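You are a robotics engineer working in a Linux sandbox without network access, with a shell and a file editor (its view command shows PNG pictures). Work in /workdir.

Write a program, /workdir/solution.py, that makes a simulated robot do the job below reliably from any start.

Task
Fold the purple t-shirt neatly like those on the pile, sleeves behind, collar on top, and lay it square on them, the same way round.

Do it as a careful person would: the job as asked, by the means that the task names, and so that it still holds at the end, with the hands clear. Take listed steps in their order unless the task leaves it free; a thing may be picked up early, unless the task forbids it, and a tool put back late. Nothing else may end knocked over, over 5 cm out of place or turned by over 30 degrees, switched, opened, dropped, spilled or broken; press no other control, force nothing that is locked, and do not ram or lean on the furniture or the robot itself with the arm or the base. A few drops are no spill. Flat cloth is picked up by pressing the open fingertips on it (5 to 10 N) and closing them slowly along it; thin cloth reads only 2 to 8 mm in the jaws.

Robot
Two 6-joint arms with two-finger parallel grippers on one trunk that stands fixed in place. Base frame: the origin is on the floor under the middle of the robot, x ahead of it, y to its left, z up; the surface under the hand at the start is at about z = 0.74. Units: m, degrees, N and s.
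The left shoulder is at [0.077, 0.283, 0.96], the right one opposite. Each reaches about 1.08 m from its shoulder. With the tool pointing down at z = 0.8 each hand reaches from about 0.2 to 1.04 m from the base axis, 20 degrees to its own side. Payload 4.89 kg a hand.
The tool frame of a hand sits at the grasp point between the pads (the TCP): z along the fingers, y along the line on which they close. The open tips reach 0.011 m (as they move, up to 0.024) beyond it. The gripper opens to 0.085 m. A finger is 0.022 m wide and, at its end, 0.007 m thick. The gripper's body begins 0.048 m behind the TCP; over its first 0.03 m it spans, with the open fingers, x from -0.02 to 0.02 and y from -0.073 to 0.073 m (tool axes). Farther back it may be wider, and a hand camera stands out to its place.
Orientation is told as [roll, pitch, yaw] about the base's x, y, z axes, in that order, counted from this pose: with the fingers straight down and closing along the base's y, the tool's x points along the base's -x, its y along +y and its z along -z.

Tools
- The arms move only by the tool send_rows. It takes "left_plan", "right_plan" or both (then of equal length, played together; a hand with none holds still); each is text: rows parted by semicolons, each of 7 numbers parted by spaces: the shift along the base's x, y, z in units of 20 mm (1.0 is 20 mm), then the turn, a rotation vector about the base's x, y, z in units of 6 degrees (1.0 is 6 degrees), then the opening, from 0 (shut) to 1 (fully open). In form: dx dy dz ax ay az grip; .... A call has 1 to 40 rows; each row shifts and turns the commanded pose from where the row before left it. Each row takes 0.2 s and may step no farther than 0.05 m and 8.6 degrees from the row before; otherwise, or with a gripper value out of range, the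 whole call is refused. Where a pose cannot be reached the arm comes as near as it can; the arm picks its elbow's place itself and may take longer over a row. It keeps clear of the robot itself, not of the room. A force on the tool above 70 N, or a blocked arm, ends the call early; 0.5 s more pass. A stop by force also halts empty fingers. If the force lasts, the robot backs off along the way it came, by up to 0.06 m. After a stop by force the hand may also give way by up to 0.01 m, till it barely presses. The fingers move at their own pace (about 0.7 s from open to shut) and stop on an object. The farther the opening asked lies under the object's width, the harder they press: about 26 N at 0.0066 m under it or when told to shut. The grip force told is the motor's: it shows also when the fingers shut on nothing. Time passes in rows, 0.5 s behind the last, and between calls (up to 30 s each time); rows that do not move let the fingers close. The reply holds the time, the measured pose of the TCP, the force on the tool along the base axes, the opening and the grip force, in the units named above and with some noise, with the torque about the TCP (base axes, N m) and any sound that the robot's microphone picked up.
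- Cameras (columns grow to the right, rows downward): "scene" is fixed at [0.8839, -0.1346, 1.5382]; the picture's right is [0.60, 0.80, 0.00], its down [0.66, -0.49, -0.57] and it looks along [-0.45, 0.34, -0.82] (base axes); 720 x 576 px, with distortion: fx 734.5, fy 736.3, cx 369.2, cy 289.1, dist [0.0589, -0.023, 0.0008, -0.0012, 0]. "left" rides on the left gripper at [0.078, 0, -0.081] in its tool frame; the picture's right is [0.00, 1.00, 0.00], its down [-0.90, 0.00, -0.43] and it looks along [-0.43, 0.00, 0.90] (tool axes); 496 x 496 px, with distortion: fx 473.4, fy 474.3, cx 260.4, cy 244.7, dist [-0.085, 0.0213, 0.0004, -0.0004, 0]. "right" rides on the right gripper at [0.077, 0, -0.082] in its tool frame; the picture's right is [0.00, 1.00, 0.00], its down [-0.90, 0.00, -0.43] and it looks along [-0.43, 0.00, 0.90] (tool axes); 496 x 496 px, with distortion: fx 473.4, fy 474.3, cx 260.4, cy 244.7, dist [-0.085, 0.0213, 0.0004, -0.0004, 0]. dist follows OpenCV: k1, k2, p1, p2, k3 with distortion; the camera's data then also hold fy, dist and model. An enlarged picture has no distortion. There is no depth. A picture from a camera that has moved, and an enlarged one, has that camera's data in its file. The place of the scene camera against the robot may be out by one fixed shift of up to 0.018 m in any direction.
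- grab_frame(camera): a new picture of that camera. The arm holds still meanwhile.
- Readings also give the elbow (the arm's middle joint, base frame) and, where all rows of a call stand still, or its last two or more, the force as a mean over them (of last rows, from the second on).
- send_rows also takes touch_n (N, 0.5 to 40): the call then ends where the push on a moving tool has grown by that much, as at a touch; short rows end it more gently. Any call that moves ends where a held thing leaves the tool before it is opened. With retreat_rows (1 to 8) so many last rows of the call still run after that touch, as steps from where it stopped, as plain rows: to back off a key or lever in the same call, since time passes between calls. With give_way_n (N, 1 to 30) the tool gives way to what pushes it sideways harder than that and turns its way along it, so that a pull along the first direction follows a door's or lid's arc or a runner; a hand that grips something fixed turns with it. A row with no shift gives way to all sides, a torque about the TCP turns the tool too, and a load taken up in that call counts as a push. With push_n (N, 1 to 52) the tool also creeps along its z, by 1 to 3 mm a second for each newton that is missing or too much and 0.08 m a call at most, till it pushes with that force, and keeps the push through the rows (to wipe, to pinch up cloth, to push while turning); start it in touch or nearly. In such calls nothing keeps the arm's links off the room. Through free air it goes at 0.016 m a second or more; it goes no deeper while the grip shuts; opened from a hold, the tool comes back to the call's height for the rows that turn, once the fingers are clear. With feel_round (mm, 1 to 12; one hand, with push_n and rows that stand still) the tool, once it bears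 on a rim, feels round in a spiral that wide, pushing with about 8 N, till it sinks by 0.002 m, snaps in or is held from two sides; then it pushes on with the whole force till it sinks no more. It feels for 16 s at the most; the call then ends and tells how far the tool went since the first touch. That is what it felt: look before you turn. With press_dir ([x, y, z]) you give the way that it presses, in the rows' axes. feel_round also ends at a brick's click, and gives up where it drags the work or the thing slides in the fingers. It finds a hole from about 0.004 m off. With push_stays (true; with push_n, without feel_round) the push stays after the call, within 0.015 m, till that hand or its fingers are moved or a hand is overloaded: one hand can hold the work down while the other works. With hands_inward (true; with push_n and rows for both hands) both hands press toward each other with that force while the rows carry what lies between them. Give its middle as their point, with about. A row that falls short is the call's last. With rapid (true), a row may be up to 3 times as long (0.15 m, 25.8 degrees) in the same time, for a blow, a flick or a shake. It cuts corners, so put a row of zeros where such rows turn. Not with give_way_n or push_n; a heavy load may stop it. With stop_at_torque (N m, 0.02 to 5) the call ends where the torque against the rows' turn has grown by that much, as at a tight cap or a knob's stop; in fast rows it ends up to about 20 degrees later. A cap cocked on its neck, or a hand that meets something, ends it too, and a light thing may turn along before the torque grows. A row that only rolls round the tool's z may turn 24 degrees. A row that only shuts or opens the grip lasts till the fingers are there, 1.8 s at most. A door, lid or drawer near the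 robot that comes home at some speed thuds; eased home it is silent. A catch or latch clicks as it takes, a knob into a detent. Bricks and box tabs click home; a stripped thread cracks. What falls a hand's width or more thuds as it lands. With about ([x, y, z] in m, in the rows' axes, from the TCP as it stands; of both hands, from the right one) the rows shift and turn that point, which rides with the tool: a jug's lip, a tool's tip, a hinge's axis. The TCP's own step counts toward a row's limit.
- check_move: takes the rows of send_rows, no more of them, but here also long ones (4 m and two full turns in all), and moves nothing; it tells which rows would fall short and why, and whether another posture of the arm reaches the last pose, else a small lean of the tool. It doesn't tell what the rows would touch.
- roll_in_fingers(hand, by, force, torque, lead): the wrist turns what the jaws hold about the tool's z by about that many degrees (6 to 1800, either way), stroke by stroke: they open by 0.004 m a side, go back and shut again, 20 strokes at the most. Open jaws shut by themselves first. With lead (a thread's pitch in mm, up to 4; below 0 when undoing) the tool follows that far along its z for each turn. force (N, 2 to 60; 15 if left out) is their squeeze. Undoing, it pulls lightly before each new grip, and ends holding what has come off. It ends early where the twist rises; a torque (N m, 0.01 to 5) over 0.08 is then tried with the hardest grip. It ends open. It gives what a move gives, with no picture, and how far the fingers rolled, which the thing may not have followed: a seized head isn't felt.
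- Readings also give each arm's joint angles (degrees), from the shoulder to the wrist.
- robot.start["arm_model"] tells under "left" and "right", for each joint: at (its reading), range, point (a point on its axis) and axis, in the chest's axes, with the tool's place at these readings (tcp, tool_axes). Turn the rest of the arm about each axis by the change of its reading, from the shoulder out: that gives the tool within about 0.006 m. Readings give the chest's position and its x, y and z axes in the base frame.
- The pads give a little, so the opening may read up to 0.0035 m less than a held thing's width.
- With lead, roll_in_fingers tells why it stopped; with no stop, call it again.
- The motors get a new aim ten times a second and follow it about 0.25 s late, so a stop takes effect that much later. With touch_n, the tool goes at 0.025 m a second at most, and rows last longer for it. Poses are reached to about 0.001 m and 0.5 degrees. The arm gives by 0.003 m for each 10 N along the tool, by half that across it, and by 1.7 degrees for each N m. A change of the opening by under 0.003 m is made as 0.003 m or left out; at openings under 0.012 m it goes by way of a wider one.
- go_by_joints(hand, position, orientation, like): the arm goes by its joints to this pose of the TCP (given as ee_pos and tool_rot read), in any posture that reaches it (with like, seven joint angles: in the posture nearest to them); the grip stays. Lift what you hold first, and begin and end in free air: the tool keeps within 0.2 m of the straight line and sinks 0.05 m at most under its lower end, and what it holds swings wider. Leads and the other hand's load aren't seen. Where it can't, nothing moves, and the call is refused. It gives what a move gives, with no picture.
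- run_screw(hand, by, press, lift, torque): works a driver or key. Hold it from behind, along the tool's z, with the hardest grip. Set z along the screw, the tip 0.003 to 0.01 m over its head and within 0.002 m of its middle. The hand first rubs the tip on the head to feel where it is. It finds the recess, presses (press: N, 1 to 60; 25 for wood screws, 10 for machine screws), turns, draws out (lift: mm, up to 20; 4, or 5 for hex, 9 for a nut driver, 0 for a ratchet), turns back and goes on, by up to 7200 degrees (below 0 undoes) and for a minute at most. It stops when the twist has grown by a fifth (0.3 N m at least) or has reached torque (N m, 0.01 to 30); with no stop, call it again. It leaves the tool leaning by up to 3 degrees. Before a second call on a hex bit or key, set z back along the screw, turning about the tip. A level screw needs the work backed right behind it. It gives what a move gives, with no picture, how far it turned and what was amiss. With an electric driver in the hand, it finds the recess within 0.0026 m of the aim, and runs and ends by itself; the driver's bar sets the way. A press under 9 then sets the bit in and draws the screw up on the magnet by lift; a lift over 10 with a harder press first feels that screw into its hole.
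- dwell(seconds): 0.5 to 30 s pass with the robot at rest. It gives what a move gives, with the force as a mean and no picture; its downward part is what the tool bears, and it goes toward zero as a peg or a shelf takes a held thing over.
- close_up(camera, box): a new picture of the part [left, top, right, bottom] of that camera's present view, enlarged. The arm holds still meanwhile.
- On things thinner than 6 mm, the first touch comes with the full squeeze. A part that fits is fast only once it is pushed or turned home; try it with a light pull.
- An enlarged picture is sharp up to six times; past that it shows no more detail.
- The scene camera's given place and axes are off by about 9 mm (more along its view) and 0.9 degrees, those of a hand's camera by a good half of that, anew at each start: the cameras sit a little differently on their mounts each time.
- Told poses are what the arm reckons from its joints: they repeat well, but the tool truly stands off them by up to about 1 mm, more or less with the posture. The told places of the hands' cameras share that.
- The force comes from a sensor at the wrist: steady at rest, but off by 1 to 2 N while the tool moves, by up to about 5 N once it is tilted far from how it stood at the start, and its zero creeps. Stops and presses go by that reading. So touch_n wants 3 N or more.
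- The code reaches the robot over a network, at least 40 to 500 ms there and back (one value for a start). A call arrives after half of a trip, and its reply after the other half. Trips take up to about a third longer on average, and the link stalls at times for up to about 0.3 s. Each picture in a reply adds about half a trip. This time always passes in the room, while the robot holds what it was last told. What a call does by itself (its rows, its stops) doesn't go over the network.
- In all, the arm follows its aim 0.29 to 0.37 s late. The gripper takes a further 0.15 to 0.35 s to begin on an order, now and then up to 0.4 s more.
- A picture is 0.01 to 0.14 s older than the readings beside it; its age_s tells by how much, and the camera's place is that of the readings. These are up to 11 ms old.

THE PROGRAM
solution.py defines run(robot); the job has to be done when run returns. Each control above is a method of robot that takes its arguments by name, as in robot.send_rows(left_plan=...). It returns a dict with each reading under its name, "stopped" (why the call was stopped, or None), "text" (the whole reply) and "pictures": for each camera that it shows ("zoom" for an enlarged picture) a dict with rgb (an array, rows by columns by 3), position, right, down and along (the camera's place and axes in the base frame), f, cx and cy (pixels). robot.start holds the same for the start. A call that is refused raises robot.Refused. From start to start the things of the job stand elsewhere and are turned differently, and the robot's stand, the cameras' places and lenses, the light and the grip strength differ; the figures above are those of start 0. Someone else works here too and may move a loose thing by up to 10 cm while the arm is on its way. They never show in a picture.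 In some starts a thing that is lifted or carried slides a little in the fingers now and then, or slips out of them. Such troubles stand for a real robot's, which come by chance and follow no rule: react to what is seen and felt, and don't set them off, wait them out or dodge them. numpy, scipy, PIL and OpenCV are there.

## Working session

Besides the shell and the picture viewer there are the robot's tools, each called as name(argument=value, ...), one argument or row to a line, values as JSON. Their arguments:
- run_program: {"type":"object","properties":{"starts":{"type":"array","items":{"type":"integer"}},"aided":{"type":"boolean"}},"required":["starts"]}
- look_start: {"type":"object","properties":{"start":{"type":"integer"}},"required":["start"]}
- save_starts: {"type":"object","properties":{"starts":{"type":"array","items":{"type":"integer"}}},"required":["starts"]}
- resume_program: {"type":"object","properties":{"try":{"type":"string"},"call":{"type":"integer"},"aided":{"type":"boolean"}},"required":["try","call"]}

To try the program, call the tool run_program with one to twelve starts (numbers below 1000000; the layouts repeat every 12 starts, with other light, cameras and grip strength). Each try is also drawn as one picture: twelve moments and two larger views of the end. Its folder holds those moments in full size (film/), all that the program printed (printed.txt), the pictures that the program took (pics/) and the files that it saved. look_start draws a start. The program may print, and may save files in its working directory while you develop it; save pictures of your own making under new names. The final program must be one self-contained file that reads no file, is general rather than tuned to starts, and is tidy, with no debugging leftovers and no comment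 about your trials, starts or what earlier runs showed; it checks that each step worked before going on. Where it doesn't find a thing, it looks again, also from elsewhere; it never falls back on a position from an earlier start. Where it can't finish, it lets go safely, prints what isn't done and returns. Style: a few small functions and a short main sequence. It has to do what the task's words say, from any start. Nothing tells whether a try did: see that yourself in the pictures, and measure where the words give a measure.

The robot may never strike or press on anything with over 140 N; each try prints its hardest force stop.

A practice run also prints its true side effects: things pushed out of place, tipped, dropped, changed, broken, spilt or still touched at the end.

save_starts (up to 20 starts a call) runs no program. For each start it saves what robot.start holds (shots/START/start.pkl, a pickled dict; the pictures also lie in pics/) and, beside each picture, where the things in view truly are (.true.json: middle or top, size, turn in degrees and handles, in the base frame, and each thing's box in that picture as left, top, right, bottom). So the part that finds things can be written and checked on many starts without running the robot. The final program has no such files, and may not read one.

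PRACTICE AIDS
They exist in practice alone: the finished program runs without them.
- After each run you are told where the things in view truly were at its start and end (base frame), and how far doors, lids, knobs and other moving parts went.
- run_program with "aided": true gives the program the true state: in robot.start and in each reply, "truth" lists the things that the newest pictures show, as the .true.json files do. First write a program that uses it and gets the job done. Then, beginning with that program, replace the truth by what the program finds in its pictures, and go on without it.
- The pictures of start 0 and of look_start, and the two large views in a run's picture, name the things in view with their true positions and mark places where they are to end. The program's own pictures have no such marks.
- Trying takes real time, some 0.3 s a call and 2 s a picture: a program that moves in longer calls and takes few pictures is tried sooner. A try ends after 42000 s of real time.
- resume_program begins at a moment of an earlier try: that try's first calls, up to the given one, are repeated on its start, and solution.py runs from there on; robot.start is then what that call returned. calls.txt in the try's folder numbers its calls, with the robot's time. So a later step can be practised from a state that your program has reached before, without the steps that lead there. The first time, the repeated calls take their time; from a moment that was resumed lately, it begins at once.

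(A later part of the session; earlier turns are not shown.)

View /tmp/a.png

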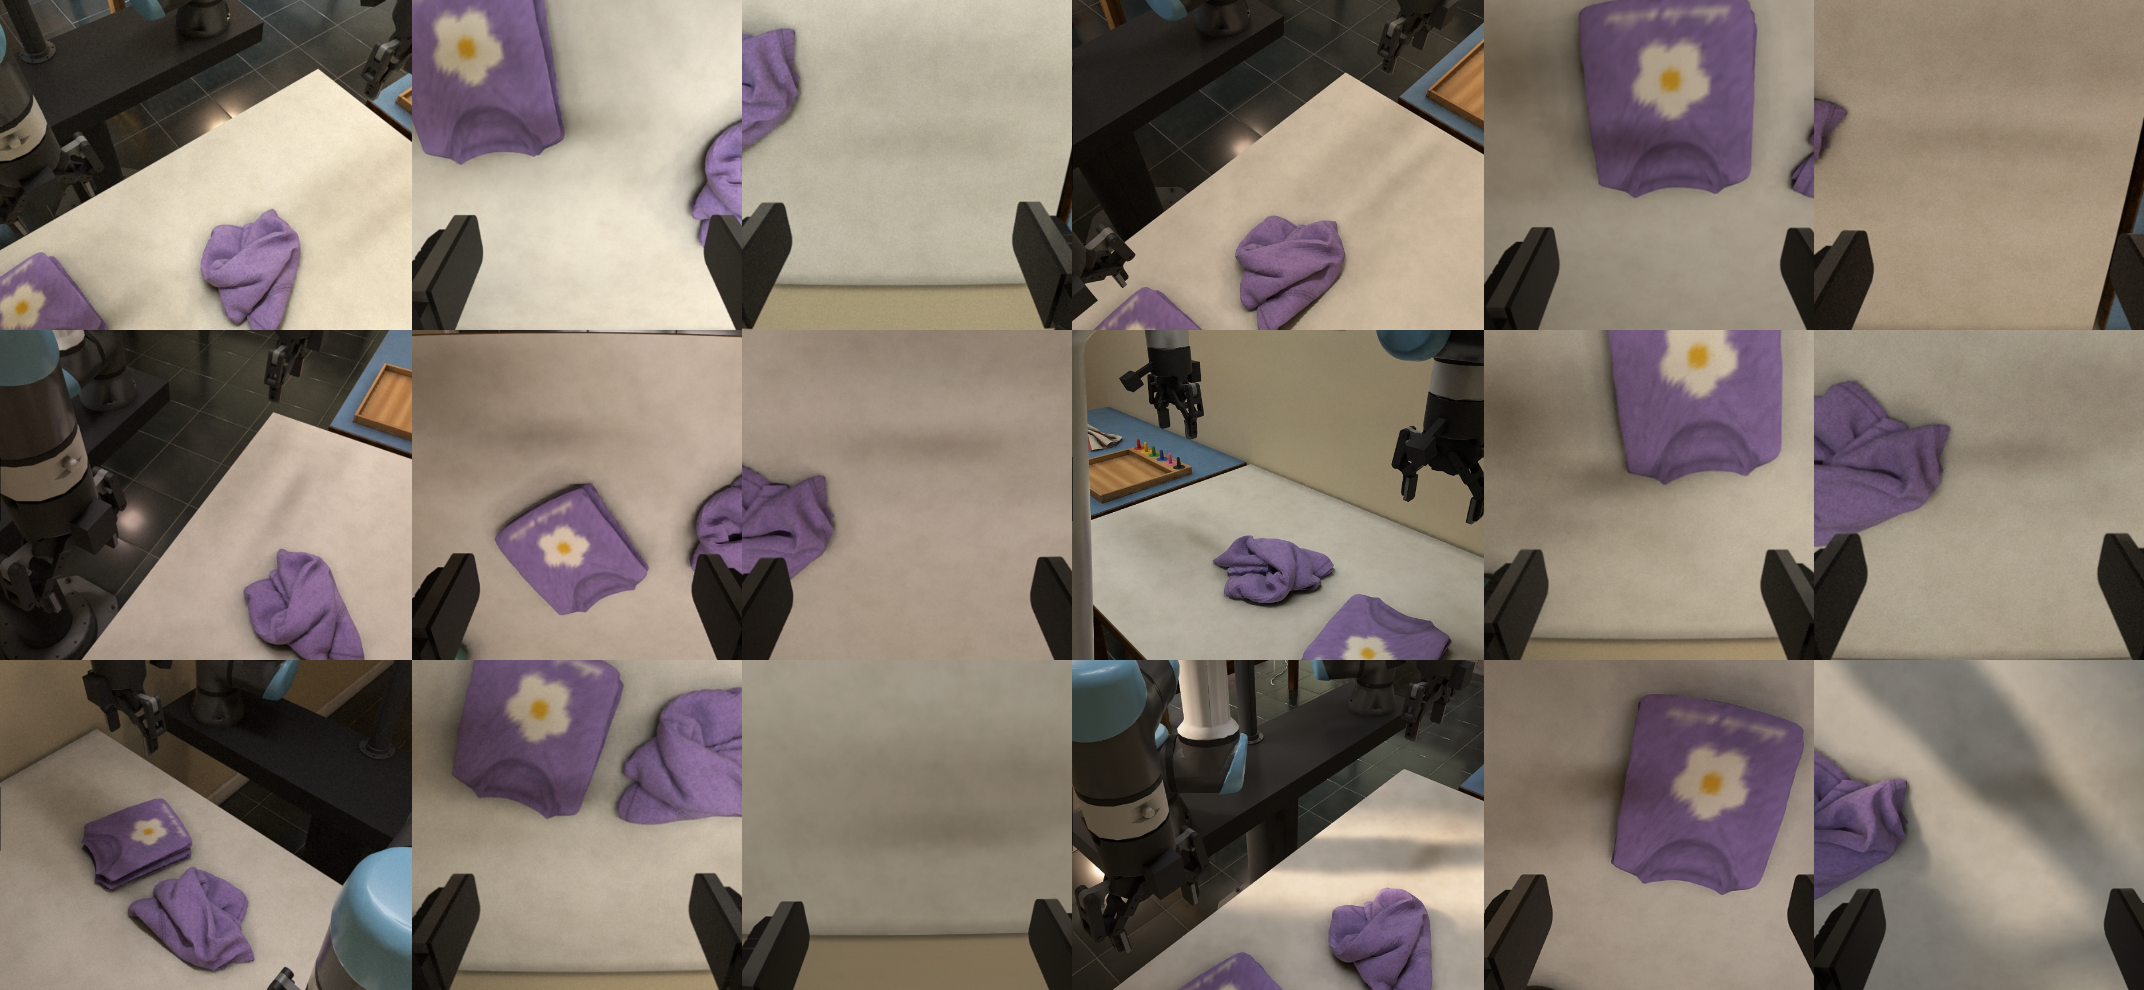

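View /tmp/b.png

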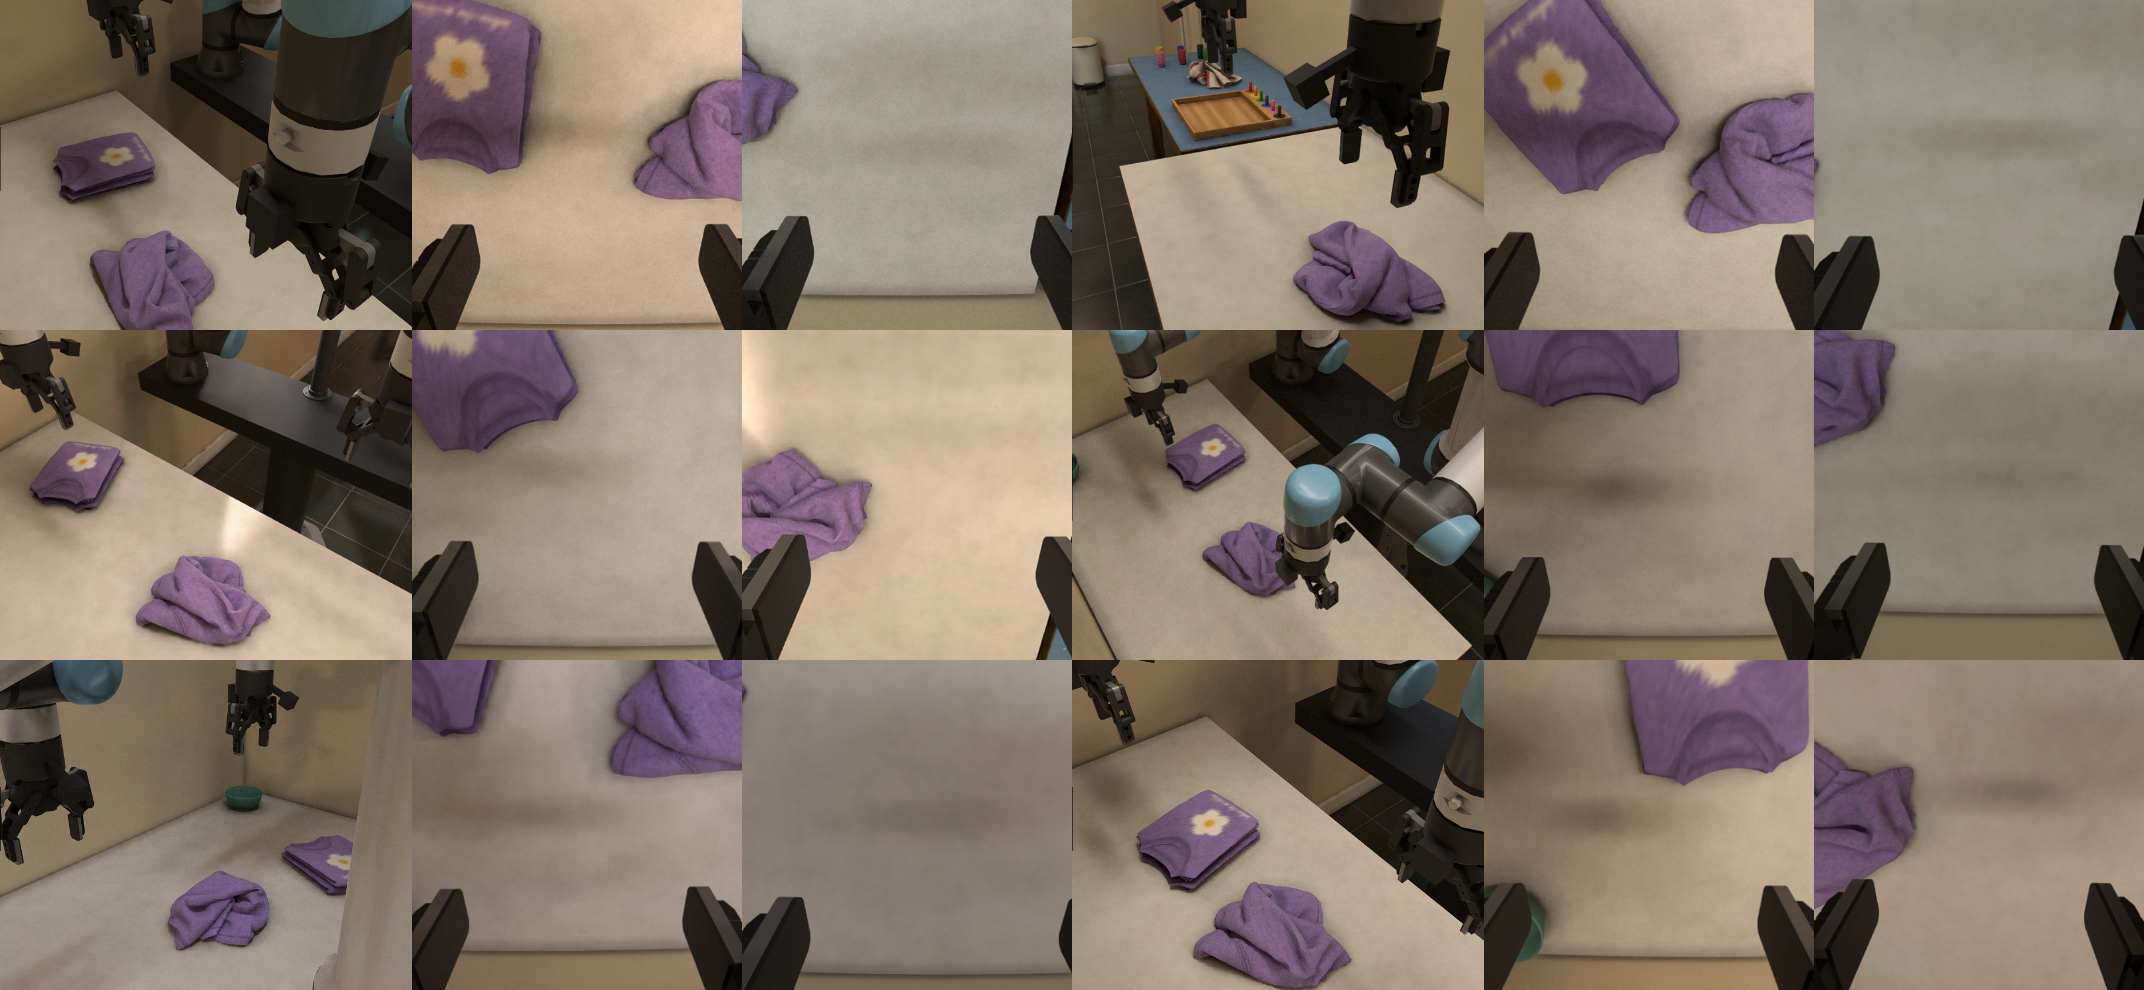

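```bash
mkdir -p /workdir/dev && cd /workdir/dev && cat > lib0.py <<'EOF'
import time, json, pickle
import numpy as np, cv2
from scipy.spatial.transform import Rotation as Rot, Slerp
HANDS=("left","right")
DOWN=np.diag([-1.,1.,-1.])
def rpy(r=0,p=0,y=0): return Rot.from_euler("xyz",[r,p,y],degrees=True)
def ori(yaw=0,pitch=0,roll=0): return Rot.from_euler("xyz",[roll,pitch,yaw],degrees=True)
class Rig:
    def __init__(s,robot):
        s.robot=robot; s.state=dict(robot.start); s.n=0
        s.grip={h:(1.0 if s.state[h+"_gripper_width"]>0.07 else 0.0) for h in HANDS}
        s.t0=time.time()
    def pos(s,h): return np.array(s.state[h+"_ee_pos"],float)
    def rot(s,h): return Rot.from_euler("xyz",s.state[h+"_tool_rot"],degrees=True)
    def took(s,r,what=""):
        s.state.update(r); s.n+=1
        st=s.state
        print(f"[{s.n} {what} t={st['clock']} real={time.time()-s.t0:.0f}]", "stopped:",r.get("stopped"), *[f"\n   {h}: {st[h+'_ee_pos']} {st[h+'_tool_rot']} F={st[h+'_wrist_force']} w={st[h+'_gripper_width']} gf={st[h+'_grip_force']}" for h in HANDS],flush=True)
        return r
    def rows(s,poses,**kw):
        """poses: hand -> list of (pos, rot, grip), one per row"""
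        n=len(next(iter(poses.values())))
        last={h:(s.pos(h),s.rot(h)) for h in poses}
        for a in range(0,n,40):
            args={}
            for h,seq in poses.items():
                p,R=last[h]; out=[]
                for q,Q,g in seq[a:a+40]:
                    d=(np.array(q)-p)/0.02; w=(Q*R.inv()).as_rotvec(degrees=True)/6
                    out.append(" ".join(f"{v:.4f}" for v in [*d,*w,g])); p,R=np.array(q),Q; s.grip[h]=g
                last[h]=(p,R); args[h+"_plan"]="; ".join(out)
            r=s.took(s.robot.send_rows(**args,**kw),"rows")
            if r["stopped"]: break
        return r
    def move(s,speed=0.04,hold=0,**goals):
        kw={k:goals.pop(k) for k in list(goals) if k not in HANDS}
        goals={h:(g if isinstance(g,list) else [g]) for h,g in goals.items()}
        poses={h:[] for h in goals}; cur={h:(s.pos(h),s.rot(h),s.grip[h]) for h in goals}
        for i in range(len(next(iter(goals.values())))):
            nxt={}
            for h in goals:
                g=tuple(goals[h][i])+(None,)*3
                nxt[h]=tuple(cur[h][k] if g[k] is None else (np.array(g[k],float) if k==0 else g[k]) for k in range(3))
            n=max(1,*[int(np.ceil(max(np.linalg.norm(nxt[h][0]-cur[h][0])/speed,np.degrees((nxt[h][1]*cur[h][1].inv()).magnitude())/8))) for h in goals])
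            for h in goals:
                w=(nxt[h][1]*cur[h][1].inv()).as_rotvec()
                for k in range(1,n+1):
                    t=k/n
                    poses[h].append((cur[h][0]+(nxt[h][0]-cur[h][0])*t,Rot.from_rotvec(w*t)*cur[h][1],cur[h][2]+(nxt[h][2]-cur[h][2])*t))
            cur=nxt
        for h in goals: poses[h]+= [cur[h]]*hold
        return s.rows(poses,**kw)
    def look(s,cam):
        r=s.robot.grab_frame(camera=cam); s.state.update(r); s.n+=1
        print(f"[{s.n} look {cam} real={time.time()-s.t0:.0f}]", list(r["pictures"]))
        for t in (r.get("truth") or []):
            if isinstance(t,dict) and t.get("name")=="purple t-shirt": print("    ",t)
        return r["pictures"][cam]
EOF
cat > e1.py <<'EOF'
def run(robot):
    import os
    print(os.getcwd(), os.listdir('.'))
    g=Rig(robot)
    print(robot.start.get("truth"))
    r=g.move(left=((0.55,0.25,1.35),ori(0,15)),right=((0.55,-0.25,1.35),ori(0,15)))
    print(r["text"]); print(list(r), list(r.get("pictures",{})))
    g.look("left"); g.look("right"); g.look("scene")
    g.move(left=((0.68,0.095,0.85),ori(0)), right=((0.45,-0.4,1.1),ori(0)))
    g.look("left")
    r=g.move(left=((0.68,0.095,0.75),),touch_n=5)
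    print(r["text"])
    r=g.move(left=[(None,None,x) for x in np.linspace(1,0,8)],hold=3,push_n=7)
    print(r["text"])
    g.move(left=((0.6,0.095,1.3),ori(0)), right=((0.55,-0.45,1.05),ori(90,-60)))
    g.look("right"); g.look("scene"); g.look("left")
EOF
cat lib0.py e1.py > ../solution.py
```

```text
(no output)
```

run_program(
  starts=[0],
  aided=true,
)

```text
start 0: the program ran to its end; ended at 21 s after 12 calls; force stops 0; side effects: paint tee is still touched; picture: runs/002_start0/film.png
truly, at the start (base frame, m): purple t-shirt middle [0.683, 0.095, 0.766], its own corners (two of the hem, then the upper outer ends) [[0.702, 0.094, 0.741], [0.652, 0.138, 0.741], [0.62, 0.166, 0.745], [0.768, 0.045, 0.741]], the middle of its top edge [0.647, 0.204, 0.741], 24% lying open; folded purple t-shirt middle [0.53, -0.288, 0.771], turned -84.0 degrees; folded purple t-shirt middle [0.542, -0.279, 0.75], turned -86.0 degrees
truly, at the end (base frame, m): purple t-shirt middle [0.642, 0.092, 1.008], its own corners (two of the hem, then the upper outer ends) [[0.664, 0.096, 1.008], [0.615, 0.087, 0.96], [0.583, 0.117, 0.971], [0.711, 0.079, 0.962]], the middle of its top edge [0.612, 0.144, 0.934], 15% lying open; folded purple t-shirt middle [0.53, -0.288, 0.771], turned -84.0 degrees; folded purple t-shirt middle [0.542, -0.279, 0.75], turned -86.0 degrees
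pped: None 
   left: [0.6803, 0.0961, 0.7795] [-0.1, -0.1, -0.4] F=[-0.1, 0.0, 7.3] w=0.0204 gf=24.9 
   right: [0.4493, -0.3996, 1.0995] [-0.3, 0.2, -0.1] F=[0.3, 0.0, 0.0] w=0.0851 gf=0.1
clock: 17.2
left_ee_pos: [0.6803, 0.0961, 0.7795]
left_tool_rot: [-0.1, -0.1, -0.4]
left_wrist_force: [-0.1, 0.0, 7.3]
left_mean force: [-0.08, 0.37, 9.27]
left_moment: [0.08, 0.01, -0.06]
left_gripper_width: 0.0204
left_grip_force: 24.9
left_joint angles: [16.5, 42.4, 0.0, 87.7, 130.3, 89.9, 16.1]
left_elbow: [0.3329, 0.3321, 1.274]
right_ee_pos: [0.4493, -0.3996, 1.0995]
right_tool_rot: [-0.3, 0.2, -0.1]
right_wrist_force: [0.3, 0.0, 0.0]
right_mean force: [0.32, 0.04, 0.26]
right_moment: [0.03, 0.04, -0.01]
right_gripper_width: 0.0851
right_grip_force: 0.1
right_joint angles: [-16.9, -16.9, 0.0, 110.6, 93.5, 90.3, -16.8]
right_elbow: [-0.056, -0.3771, 1.3671]
left joints allow a turn about the tool's z of: [190.0, -150.0]
chest position: [0.0, 0.0001, 0.96]
chest axes: [[1.0, 0.0, 0.0002], [0.0, 1.0, 0.0], [-0.0002, 0.0, 1.0]]
[9 rows t=19.8 real=431] stopped: stopped in row 9 (right hand): the arm was blocked (forearm on something outside); the commanded pose is now the measured one 
   left: [0.6392, 0.0957, 1.0454] [0.0, 0.4, 0.0] F=[0.3, -0.3, -0.7] w=0.0196 gf=22.5 
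   right: [0.5008, -0.4242, 1.0751] [14.6, -29.8, 38.7] F=[0.3, -0.7, 1.2] w=0.0851 gf=0.0
[10 look right real=438] ['right']
     {'name': 'purple t-shirt', 'centre': [0.642, 0.091, 1.009], 'corners': [[0.564, 0.142, 0.936], [0.544, 0.06, 1.003], [0.73, 0.036, 0.987], [0.718, 0.127, 1.024]], 'top_z': 1.067, 'own_corners': [[0.664, 0.096, 1.008], [0.615, 0.087, 0.96], [0.583, 0.117, 0.971], [0.714, 0.075, 0.964]], 'lies_open': 0.16, 'neck': [0.611, 0.141, 0.936]}
[11 look scene real=448] ['scene']
     {'name': 'purple t-shirt', 'centre': [0.642, 0.092, 1.009], 'corners': [[0.534, 0.112, 0.987], [0.544, 0.061, 1.002], [0.726, 0.035, 0.988], [0.719, 0.128, 1.025]], 'top_z': 1.066, 'own_corners': [[0.664, 0.096, 1.008], [0.615, 0.087, 0.96], [0.583, 0.116, 0.971], [0.712, 0.079, 0.963]], 'lies_open': 0.15, 'neck': [0.613, 0.142, 0.934]}
[12 look left real=458] ['left']
     {'name': 'purple t-shirt', 'centre': [0.642, 0.092, 1.008], 'corners': [[0.534, 0.11, 0.987], [0.544, 0.06, 1.002], [0.726, 0.036, 0.987], [0.718, 0.128, 1.024]], 'top_z': 1.066, 'own_corners': [[0.664, 0.096, 1.008], [0.615, 0.086, 0.96], [0.583, 0.116, 0.97], [0.71, 0.08, 0.963]], 'lies_open': 0.15, 'neck': [0.613, 0.142, 0.934]}
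```

```bash
cd /workdir; ls -R runs | head -70; cat runs/002_start0/calls.txt | cut -c1-200; cat runs/002_start0/printed.txt | cut -c1-400 | head -120
```

```text
runs:
002_start0

runs/002_start0:
calls.txt
film
film.png
pics
printed.txt
solution.py

runs/002_start0/film:
00_0s.png
01_0s.png
02_3s.png
03_3s.png
04_12s.png
05_12s.png
06_17s.png
07_17s.png
08_20s.png
09_20s.png
10_21s.png
11_21s.png

runs/002_start0/pics:
000_left.json
000_left.png
000_right.json
000_right.png
000_scene.json
000_scene.png
002_left.json
002_left.png
003_right.json
003_right.png
004_scene.json
004_scene.png
006_left.json
006_left.png
012_right.json
012_right.png
013_scene.json
013_scene.png
014_left.json
014_left.png
1 2.5 s send_rows
2 2.6 s grab_frame
3 2.9 s grab_frame
4 3.1 s grab_frame
5 7.0 s send_rows
6 7.2 s grab_frame
7 11.8 s send_rows
8 17.2 s send_rows
9 19.8 s send_rows
10 19.9 s grab_frame
11 20.2 s grab_frame
12 20.5 s grab_frame
/workdir/runs/002_start0 ['.link', 'solution.py', 'printed.txt', 'pics']
[{'name': 'purple t-shirt', 'centre': [0.683, 0.095, 0.766], 'corners': [[0.566, 0.094, 0.745], [0.647, 0.001, 0.771], [0.805, 0.039, 0.747], [0.681, 0.21, 0.748]], 'top_z': 0.813, 'own_corners': [[0.702, 0.094, 0.741], [0.652, 0.138, 0.741], [0.62, 0.166, 0.745], [0.768, 0.045, 0.741]], 'lies_open': 0.24, 'neck': [0.647, 0.204, 0.741]}, {'name': 'folded purple t-shirt', 'centre': [0.53, -0.288, 0
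[1 rows t=2.5 real=5] stopped: None 
   left: [0.5503, 0.2496, 1.3495] [0.2, 14.7, 0.0] F=[-0.1, -1.4, -0.4] w=0.0851 gf=0.1 
   right: [0.5512, -0.2499, 1.3501] [0.3, 14.8, 0.1] F=[-0.2, 0.6, -0.2] w=0.0851 gf=0.0
clock: 2.5
left_ee_pos: [0.5503, 0.2496, 1.3495]
left_tool_rot: [0.2, 14.7, 0.0]
left_wrist_force: [-0.1, -1.4, -0.4]
left_moment: [0.22, 0.02, -0.06]
left_gripper_width: 0.0851
left_grip_force: 0.1
left_joint angles: [3.8, 23.9, 0.0, 24.5, 33.7, 89.2, 3.6]
left_elbow: [0.2311, 0.4021, 1.349]
right_ee_pos: [0.5512, -0.2499, 1.3501]
right_tool_rot: [0.3, 14.8, 0.1]
right_wrist_force: [-0.2, 0.6, -0.2]
right_moment: [-0.09, -0.02, 0.02]
right_gripper_width: 0.0851
right_grip_force: 0.0
right_joint angles: [3.6, 24.1, 0.0, 24.0, 33.3, 88.9, 3.4]
right_elbow: [0.2329, -0.4019, 1.3479]
left joints allow a turn about the tool's z of: [170.0, -170.0]
right joints allow a turn about the tool's z of: [170.0, -170.0]
chest position: [0.0003, -0.0, 0.96]
chest axes: [[1.0, 0.0, -0.0002], [0.0, 1.0, 0.0001], [0.0002, -0.0001, 1.0]]
['stopped', 'text', 'clock', 'left_ee_pos', 'left_tool_rot', 'left_wrist_force', 'left_moment', 'left_gripper_width', 'left_grip_force', 'left_joint angles', 'left_elbow', 'right_ee_pos', 'right_tool_rot', 'right_wrist_force', 'right_moment', 'right_gripper_width', 'right_grip_force', 'right_joint angles', 'right_elbow', "left joints allow a turn about the tool's z of", "right joints allow a turn 
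[2 look left real=6] ['left']
     {'name': 'purple t-shirt', 'centre': [0.683, 0.095, 0.766], 'corners': [[0.566, 0.094, 0.745], [0.647, 0.001, 0.771], [0.805, 0.039, 0.747], [0.681, 0.21, 0.748]], 'top_z': 0.813, 'own_corners': [[0.702, 0.094, 0.741], [0.652, 0.138, 0.741], [0.62, 0.166, 0.745], [0.768, 0.045, 0.741]], 'lies_open': 0.24, 'neck': [0.647, 0.204, 0.741]}
[3 look right real=7] ['right']
     {'name': 'purple t-shirt', 'centre': [0.683, 0.095, 0.766], 'corners': [[0.566, 0.094, 0.745], [0.647, 0.001, 0.771], [0.805, 0.039, 0.747], [0.681, 0.21, 0.748]], 'top_z': 0.813, 'own_corners': [[0.702, 0.094, 0.741], [0.652, 0.138, 0.741], [0.62, 0.166, 0.745], [0.768, 0.045, 0.741]], 'lies_open': 0.24, 'neck': [0.647, 0.204, 0.741]}
[4 look scene real=9] ['scene']
     {'name': 'purple t-shirt', 'centre': [0.683, 0.095, 0.766], 'corners': [[0.566, 0.094, 0.745], [0.647, 0.001, 0.771], [0.805, 0.039, 0.747], [0.681, 0.21, 0.748]], 'top_z': 0.813, 'own_corners': [[0.702, 0.094, 0.741], [0.652, 0.138, 0.741], [0.62, 0.166, 0.745], [0.768, 0.045, 0.741]], 'lies_open': 0.24, 'neck': [0.647, 0.204, 0.741]}
[5 rows t=7.0 real=16] stopped: None 
   left: [0.6806, 0.0954, 0.8503] [-0.1, 0.4, 0.0] F=[-0.2, 0.0, 0.5] w=0.0851 gf=0.0 
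   right: [0.4495, -0.3996, 1.0994] [-0.2, 0.2, -0.1] F=[0.0, -0.1, 0.3] w=0.0851 gf=0.1
[6 look left real=17] ['left']
     {'name': 'purple t-shirt', 'centre': [0.683, 0.095, 0.766], 'corners': [[0.566, 0.094, 0.745], [0.647, 0.001, 0.771], [0.805, 0.039, 0.747], [0.681, 0.21, 0.748]], 'top_z': 0.813, 'own_corners': [[0.702, 0.094, 0.741], [0.652, 0.138, 0.741], [0.62, 0.166, 0.745], [0.768, 0.045, 0.741]], 'lies_open': 0.24, 'neck': [0.647, 0.204, 0.741]}
[7 rows t=11.8 real=92] stopped: stopped in row 3 (left hand): the force on the tool changed by as much as was asked; the commanded pose now lies on the row's line, as far along as the tool got 
   left: [0.6798, 0.0952, 0.7673] [-0.1, 0.4, 0.0] F=[-0.2, 0.1, 3.3] w=0.0855 gf=0.1 
   right: [0.4495, -0.3996, 1.0994] [-0.3, 0.3, -0.1] F=[0.4, 0.0, 0.3] w=0.0851 gf=0.0
clock: 11.8
left_ee_pos: [0.6798, 0.0952, 0.7673]
left_tool_rot: [-0.1, 0.4, 0.0]
left_wrist_force: [-0.2, 0.1, 3.3]
left_moment: [0.03, 0.05, -0.03]
left_gripper_width: 0.0855
left_grip_force: 0.1
left_joint angles: [16.5, 43.6, 0.0, 87.6, 130.9, 89.8, 16.6]
left_elbow: [0.339, 0.3298, 1.2679]
right_ee_pos: [0.4495, -0.3996, 1.0994]
right_tool_rot: [-0.3, 0.3, -0.1]
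right_wrist_force: [0.4, 0.0, 0.3]
right_moment: [0.01, 0.06, 0.0]
right_gripper_width: 0.0851
right_grip_force: 0.0
right_joint angles: [-16.9, -16.9, 0.0, 110.6, 93.5, 90.3, -16.8]
right_elbow: [-0.056, -0.3771, 1.3671]
left joints allow a turn about the tool's z of: [190.0, -150.0]
chest position: [0.0001, 0.0001, 0.96]
chest axes: [[1.0, 0.0, 0.0], [0.0, 1.0, 0.0], [0.0, 0.0, 1.0]]
stopped in row 3 (left hand): the force on the tool changed by as much as was asked; the commanded pose now lies on the row's line, as far along as the tool got
[8 rows t=17.2 real=339] stopped: None 
   left: [0.6803, 0.0961, 0.7795] [-0.1, -0.1, -0.4] F=[-0.1, 0.0, 7.3] w=0.0204 gf=24.9 
   right: [0.4493, -0.3996, 1.0995] [-0.3, 0.2, -0.1] F=[0.3, 0.0, 0.0] w=0.0851 gf=0.1
clock: 17.2
left_ee_pos: [0.6803, 0.0961, 0.7795]
left_tool_rot: [-0.1, -0.1, -0.4]
left_wrist_force: [-0.1, 0.0, 7.3]
left_mean force: [-0.08, 0.37, 9.27]
left_moment: [0.08, 0.01, -0.06]
left_gripper_width: 0.0204
left_grip_force: 24.9
left_joint angles: [16.5, 42.4, 0.0, 87.7, 130.3, 89.9, 16.1]
left_elbow: [0.3329, 0.3321, 1.274]
right_ee_pos: [0.4493, -0.3996, 1.0995]
right_tool_rot: [-0.3, 0.2, -0.1]
right_wrist_force: [0.3, 0.0, 0.0]
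right_mean force: [0.32, 0.04, 0.26]
right_moment: [0.03, 0.04, -0.01]
right_gripper_width: 0.0851
right_grip_force: 0.1
right_joint angles: [-16.9, -16.9, 0.0, 110.6, 93.5, 90.3, -16.8]
right_elbow: [-0.056, -0.3771, 1.3671]
left joints allow a turn about the tool's z of: [190.0, -150.0]
chest position: [0.0, 0.0001, 0.96]
chest axes: [[1.0, 0.0, 0.0002], [0.0, 1.0, 0.0], [-0.0002, 0.0, 1.0]]
[9 rows t=19.8 real=431] stopped: stopped in row 9 (right hand): the arm was blocked (forearm on something outside); the commanded pose is now the measured one 
   left: [0.6392, 0.0957, 1.0454] [0.0, 0.4, 0.0] F=[0.3, -0.3, -0.7] w=0.0196 gf=22.5 
   right: [0.5008, -0.4242, 1.0751] [14.6, -29.8, 38.7] F=[0.3, -0.7, 1.2] w=0.0851 gf=0.0
[10 look right real=438] ['right']
     {'name': 'purple t-shirt', 'centre': [0.642, 0.091, 1.009], 'corners': [[0.564, 0.142, 0.936], [0.544, 0.06, 1.003], [0.73, 0.036, 0.987], [0.718, 0.127, 1.024]], 'top_z': 1.067, 'own_corners': [[0.664, 0.096, 1.008], [0.615, 0.087, 0.96], [0.583, 0.117, 0.971], [0.714, 0.075, 0.964]], 'lies_open': 0.16, 'neck': [0.611, 0.141, 0.936]}
[11 look scene real=448] ['scene']
     {'name': 'purple t-shirt', 'centre': [0.642, 0.092, 1.009], 'corners': [[0.534, 0.112, 0.987], [0.544, 0.061, 1.002], [0.726, 0.035, 0.988], [0.719, 0.128, 1.025]], 'top_z': 1.066, 'own_corners': [[0.664, 0.096, 1.008], [0.615, 0.087, 0.96], [0.583, 0.116, 0.971], [0.712, 0.079, 0.963]], 'lies_open': 0.15, 'neck': [0.613, 0.142, 0.934]}
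[12 look left real=458] ['left']
     {'name': 'purple t-shirt', 'centre': [0.642, 0.092, 1.008], 'corners': [[0.534, 0.11, 0.987], [0.544, 0.06, 1.002], [0.726, 0.036, 0.987], [0.718, 0.128, 1.024]], 'top_z': 1.066, 'own_corners': [[0.664, 0.096, 1.008], [0.615, 0.086, 0.96], [0.583, 0.116, 0.97], [0.71, 0.08, 0.963]], 'lies_open': 0.15, 'neck': [0.613, 0.142, 0.934]}
```

View /workdir/runs/002_start0/film.png

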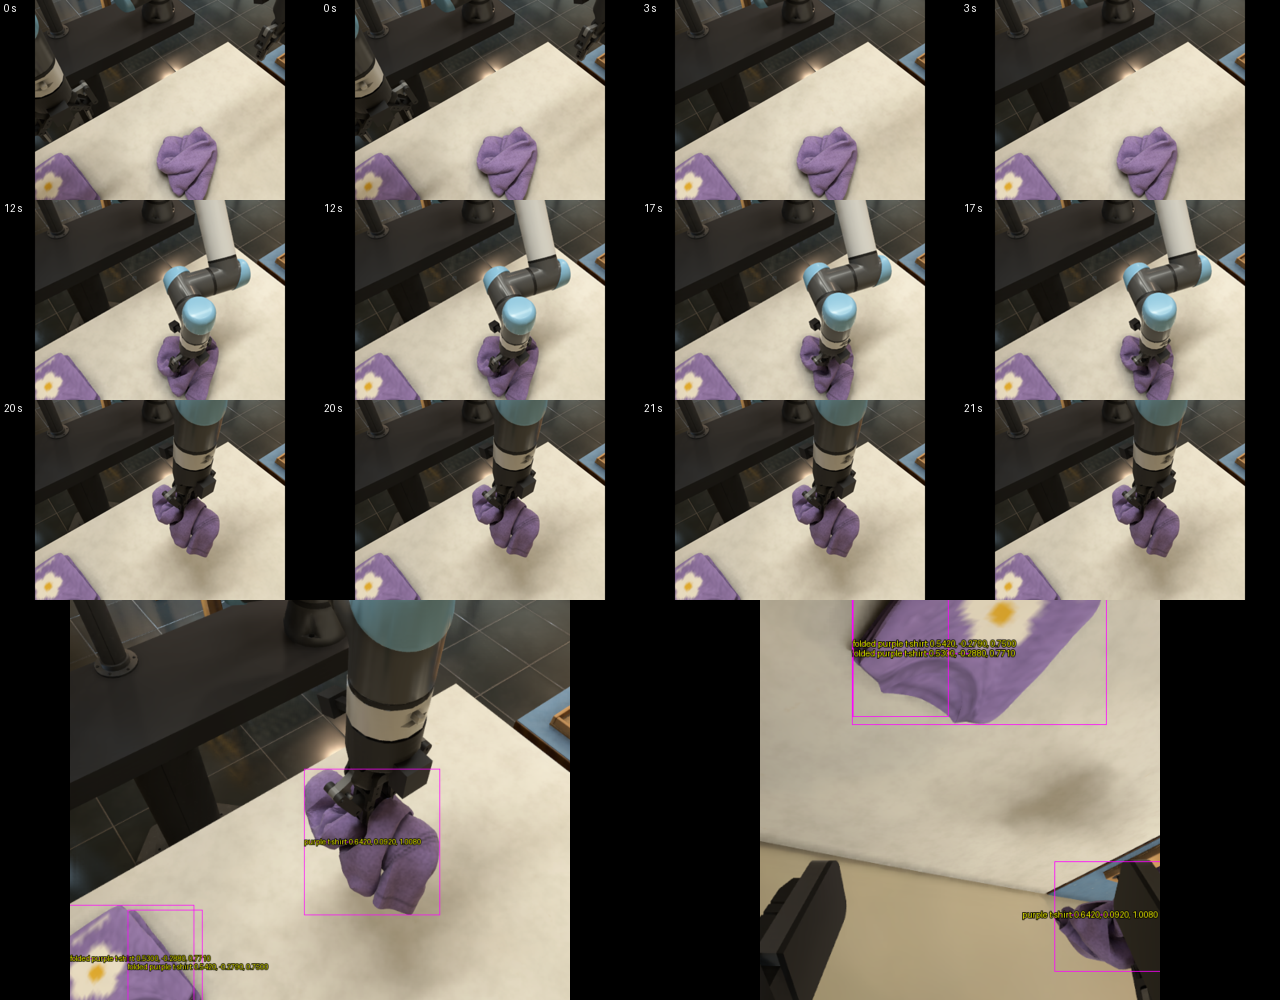

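```bash
cd /workdir; which gcc cc g++ clang tcc rustc go; python3 -c "import numba" ; python3 -c "
import cv2, numpy as np
p='runs/002_start0/pics/'
ims=[cv2.imread(p+n) for n in ('002_left.png','003_right.png','006_left.png','014_left.png')]
cv2.imwrite('/tmp/a.png',np.hstack(ims))
"; ls -la runs/002_start0
```

```text
total 752
drwxr-xr-x 4 agent agent   4096 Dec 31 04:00 .
drwxr-xr-x 3 agent agent   4096 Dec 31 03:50 ..
-rw-r--r-- 1 agent agent    232 Jan  1  1970 calls.txt
drwxr-xr-x 2 agent agent   4096 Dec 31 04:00 film
-rw-r--r-- 1 agent agent 734546 Jan  1  1970 film.png
drwxr-xr-x 2 agent agent   4096 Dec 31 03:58 pics
-rw-r--r-- 1 agent agent   7777 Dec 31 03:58 printed.txt
-rw-r--r-- 1 agent agent   3909 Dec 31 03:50 solution.pywhich: no gcc in (/usr/local/sbin:/usr/local/bin:/usr/sbin:/usr/bin:/sbin:/bin)
which: no cc in (/usr/local/sbin:/usr/local/bin:/usr/sbin:/usr/bin:/sbin:/bin)
which: no g++ in (/usr/local/sbin:/usr/local/bin:/usr/sbin:/usr/bin:/sbin:/bin)
which: no clang in (/usr/local/sbin:/usr/local/bin:/usr/sbin:/usr/bin:/sbin:/bin)
which: no tcc in (/usr/local/sbin:/usr/local/bin:/usr/sbin:/usr/bin:/sbin:/bin)
which: no rustc in (/usr/local/sbin:/usr/local/bin:/usr/sbin:/usr/bin:/sbin:/bin)
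which: no go in (/usr/local/sbin:/usr/local/bin:/usr/sbin:/usr/bin:/sbin:/bin)
Traceback (most recent call last):
  File "<string>", line 1, in <module>
    import numba
ModuleNotFoundError: No module named 'numba'
```

View /tmp/a.png

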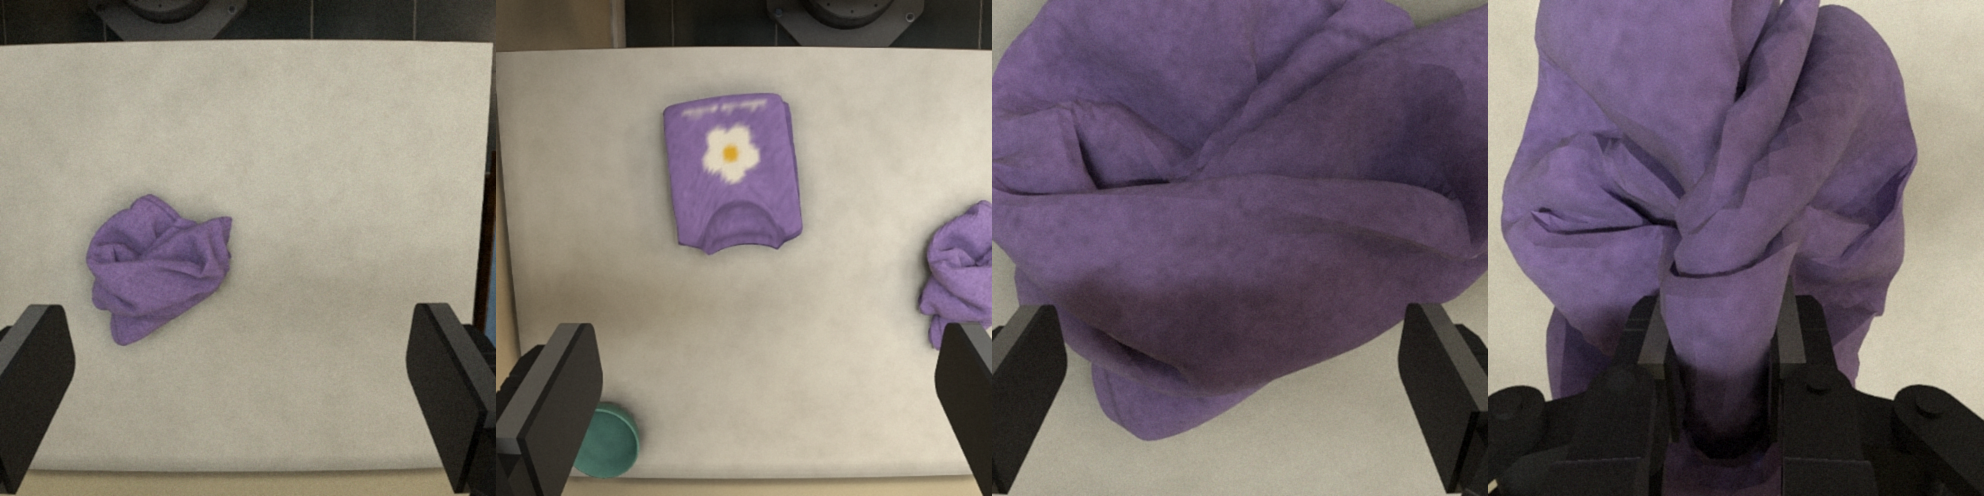

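```bash
cd /workdir/dev; cat > vis.py <<'EOF'
import json, numpy as np, cv2
def load(path):
    d=json.load(open(path+'.json')); d={k:(np.array(v,float) if isinstance(v,list) else v) for k,v in d.items()}
    d['rgb']=cv2.imread(path+'.png')[:,:,::-1].copy(); return d
def project(pic,P):
    P=np.asarray(P,float)-pic['position']
    z=P@pic['along']; z=np.where(z>1e-3,z,np.nan)
    x=P@pic['right']/z; y=P@pic['down']/z
    k1,k2,p1,p2,k3=pic.get('dist',np.zeros(5)); r=x*x+y*y
    r=np.where(r<1.5,r,np.nan)
    s=1+r*(k1+r*(k2+r*k3))
    return np.stack([pic['cx']+pic['f']*(x*s+2*p1*x*y+p2*(r+2*x*x)),pic['cy']+pic.get('fy',pic['f'])*(y*s+p1*(r+2*y*y)+2*p2*x*y)],-1)
def ortho(pic,x0=0.2,x1=1.1,y0=-0.8,y1=0.8,res=0.002,z=0.74):
    X,Y=np.meshgrid(np.arange(x0,x1,res),np.arange(y0,y1,res),indexing='ij')
    uv=np.nan_to_num(project(pic,np.stack([X,Y,np.full_like(X,z)],-1)),nan=-9).astype('f4')
    return cv2.remap(pic['rgb'],uv[...,0],uv[...,1],cv2.INTER_CUBIC)
def grid(im,x0=0.2,y0=-0.8,res=0.002):
    im=im.copy()
    for x in np.arange(np.ceil(x0*10)/10,x0+im.shape[0]*res,0.1):
        r=int((x-x0)/res); cv2.line(im,(0,r),(10,r),(255,0,0),1); cv2.putText(im,f"{x:.1f}",(10,r+4),0,0.4,(255,0,0),1)
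    for y in np.arange(np.ceil(y0*10)/10,y0+im.shape[1]*res,0.1):
        c=int((y-y0)/res); cv2.line(im,(c,0),(c,10),(255,0,0),1); cv2.putText(im,f"{y:.1f}",(c-10,22),0,0.4,(255,0,0),1)
    return im
def save(name,im): cv2.imwrite(name,np.ascontiguousarray(im[:,:,::-1]))
EOF
python3 -c "
from vis import *
p='../runs/002_start0/pics/'
a=ortho(load(p+'002_left')); b=ortho(load(p+'003_right'))
a[:,:380]=b[:,:380]
c=ortho(load(p+'002_left'),0.5,0.86,-0.08,0.28,0.0008,0.75)
for i,q in enumerate([[0.702, 0.094], [0.652, 0.138], [0.62, 0.166], [0.768, 0.045],[0.647,0.204]]):
    cv2.putText(c,str(i),(int((q[1]+0.08)/0.0008)-4,int((q[0]-0.5)/0.0008)+4),0,0.5,(255,255,0),1)
save('/tmp/a.png',np.hstack([grid(a)[:450],grid(c,0.5,-0.08,0.0008)[:450]]))
"
cat > /tmp/t.py <<'EOF'
from vis import *
ims=[]
for i in range(12):
    a=None
    for j in (i,i+12):
      if j>=20: continue
      for c in ('scene','left','right'):
        b=ortho(load(f'../shots/{j}/pics/000_{c}'),0.1,1.2,-1.1,0.9,0.005)
        if a is None: a=b
        else:
            m=b.astype(int).sum(2)>a.astype(int).sum(2)+40; a[m]=b[m]
    a=grid(a,0.1,-1.1,0.005); cv2.putText(a,str(i),(360,200),0,0.8,(0,255,0),2)
    ims.append(a)
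save('/tmp/b.png',np.vstack([np.hstack(ims[k*4:k*4+4]) for k in range(3)]))
EOF
PYTHONPATH=. python3 /tmp/t.py
```

```text
Traceback (most recent call last):
  File "/tmp/t.py", line 1, in <module>
    from vis import *
  File "/workdir/dev/vis.py", line 1, in <module>
    import json, numpy as np, cv2
ModuleNotFoundError: No module named 'cv2'
```

View /tmp/a.png

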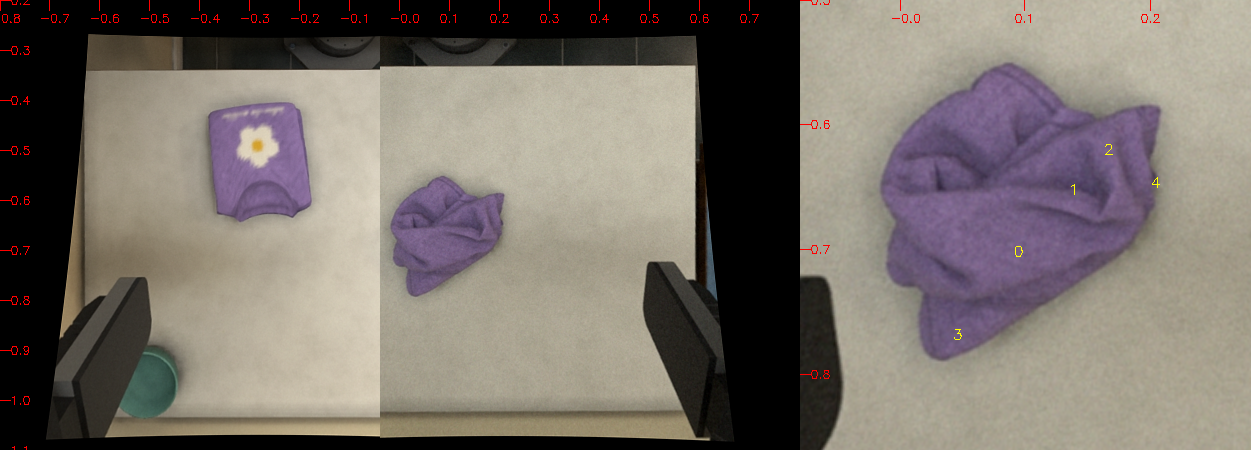

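View /tmp/b.png

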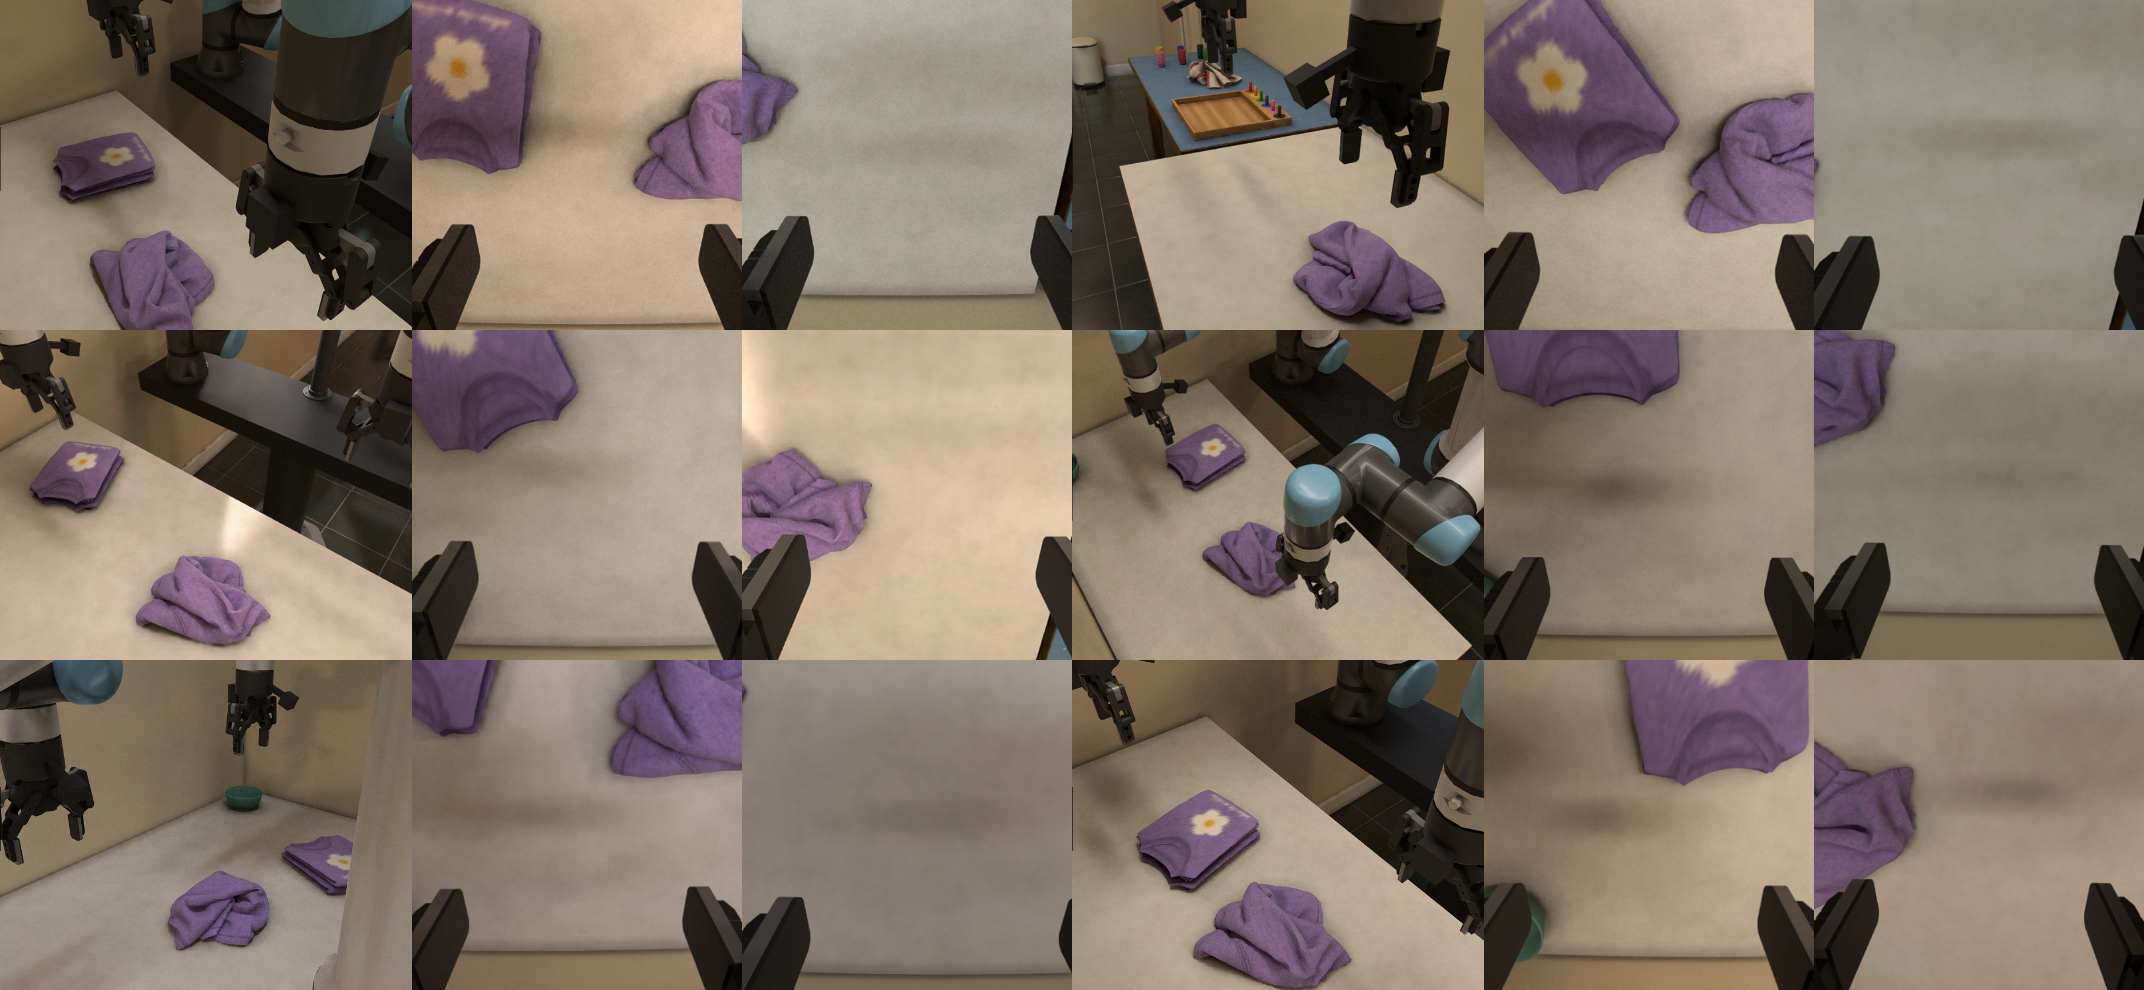

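```bash
cd /workdir/dev; cp /tmp/t.py t.py; python3 t.py; echo $PYTHONPATH
```

```text
(no output)
```

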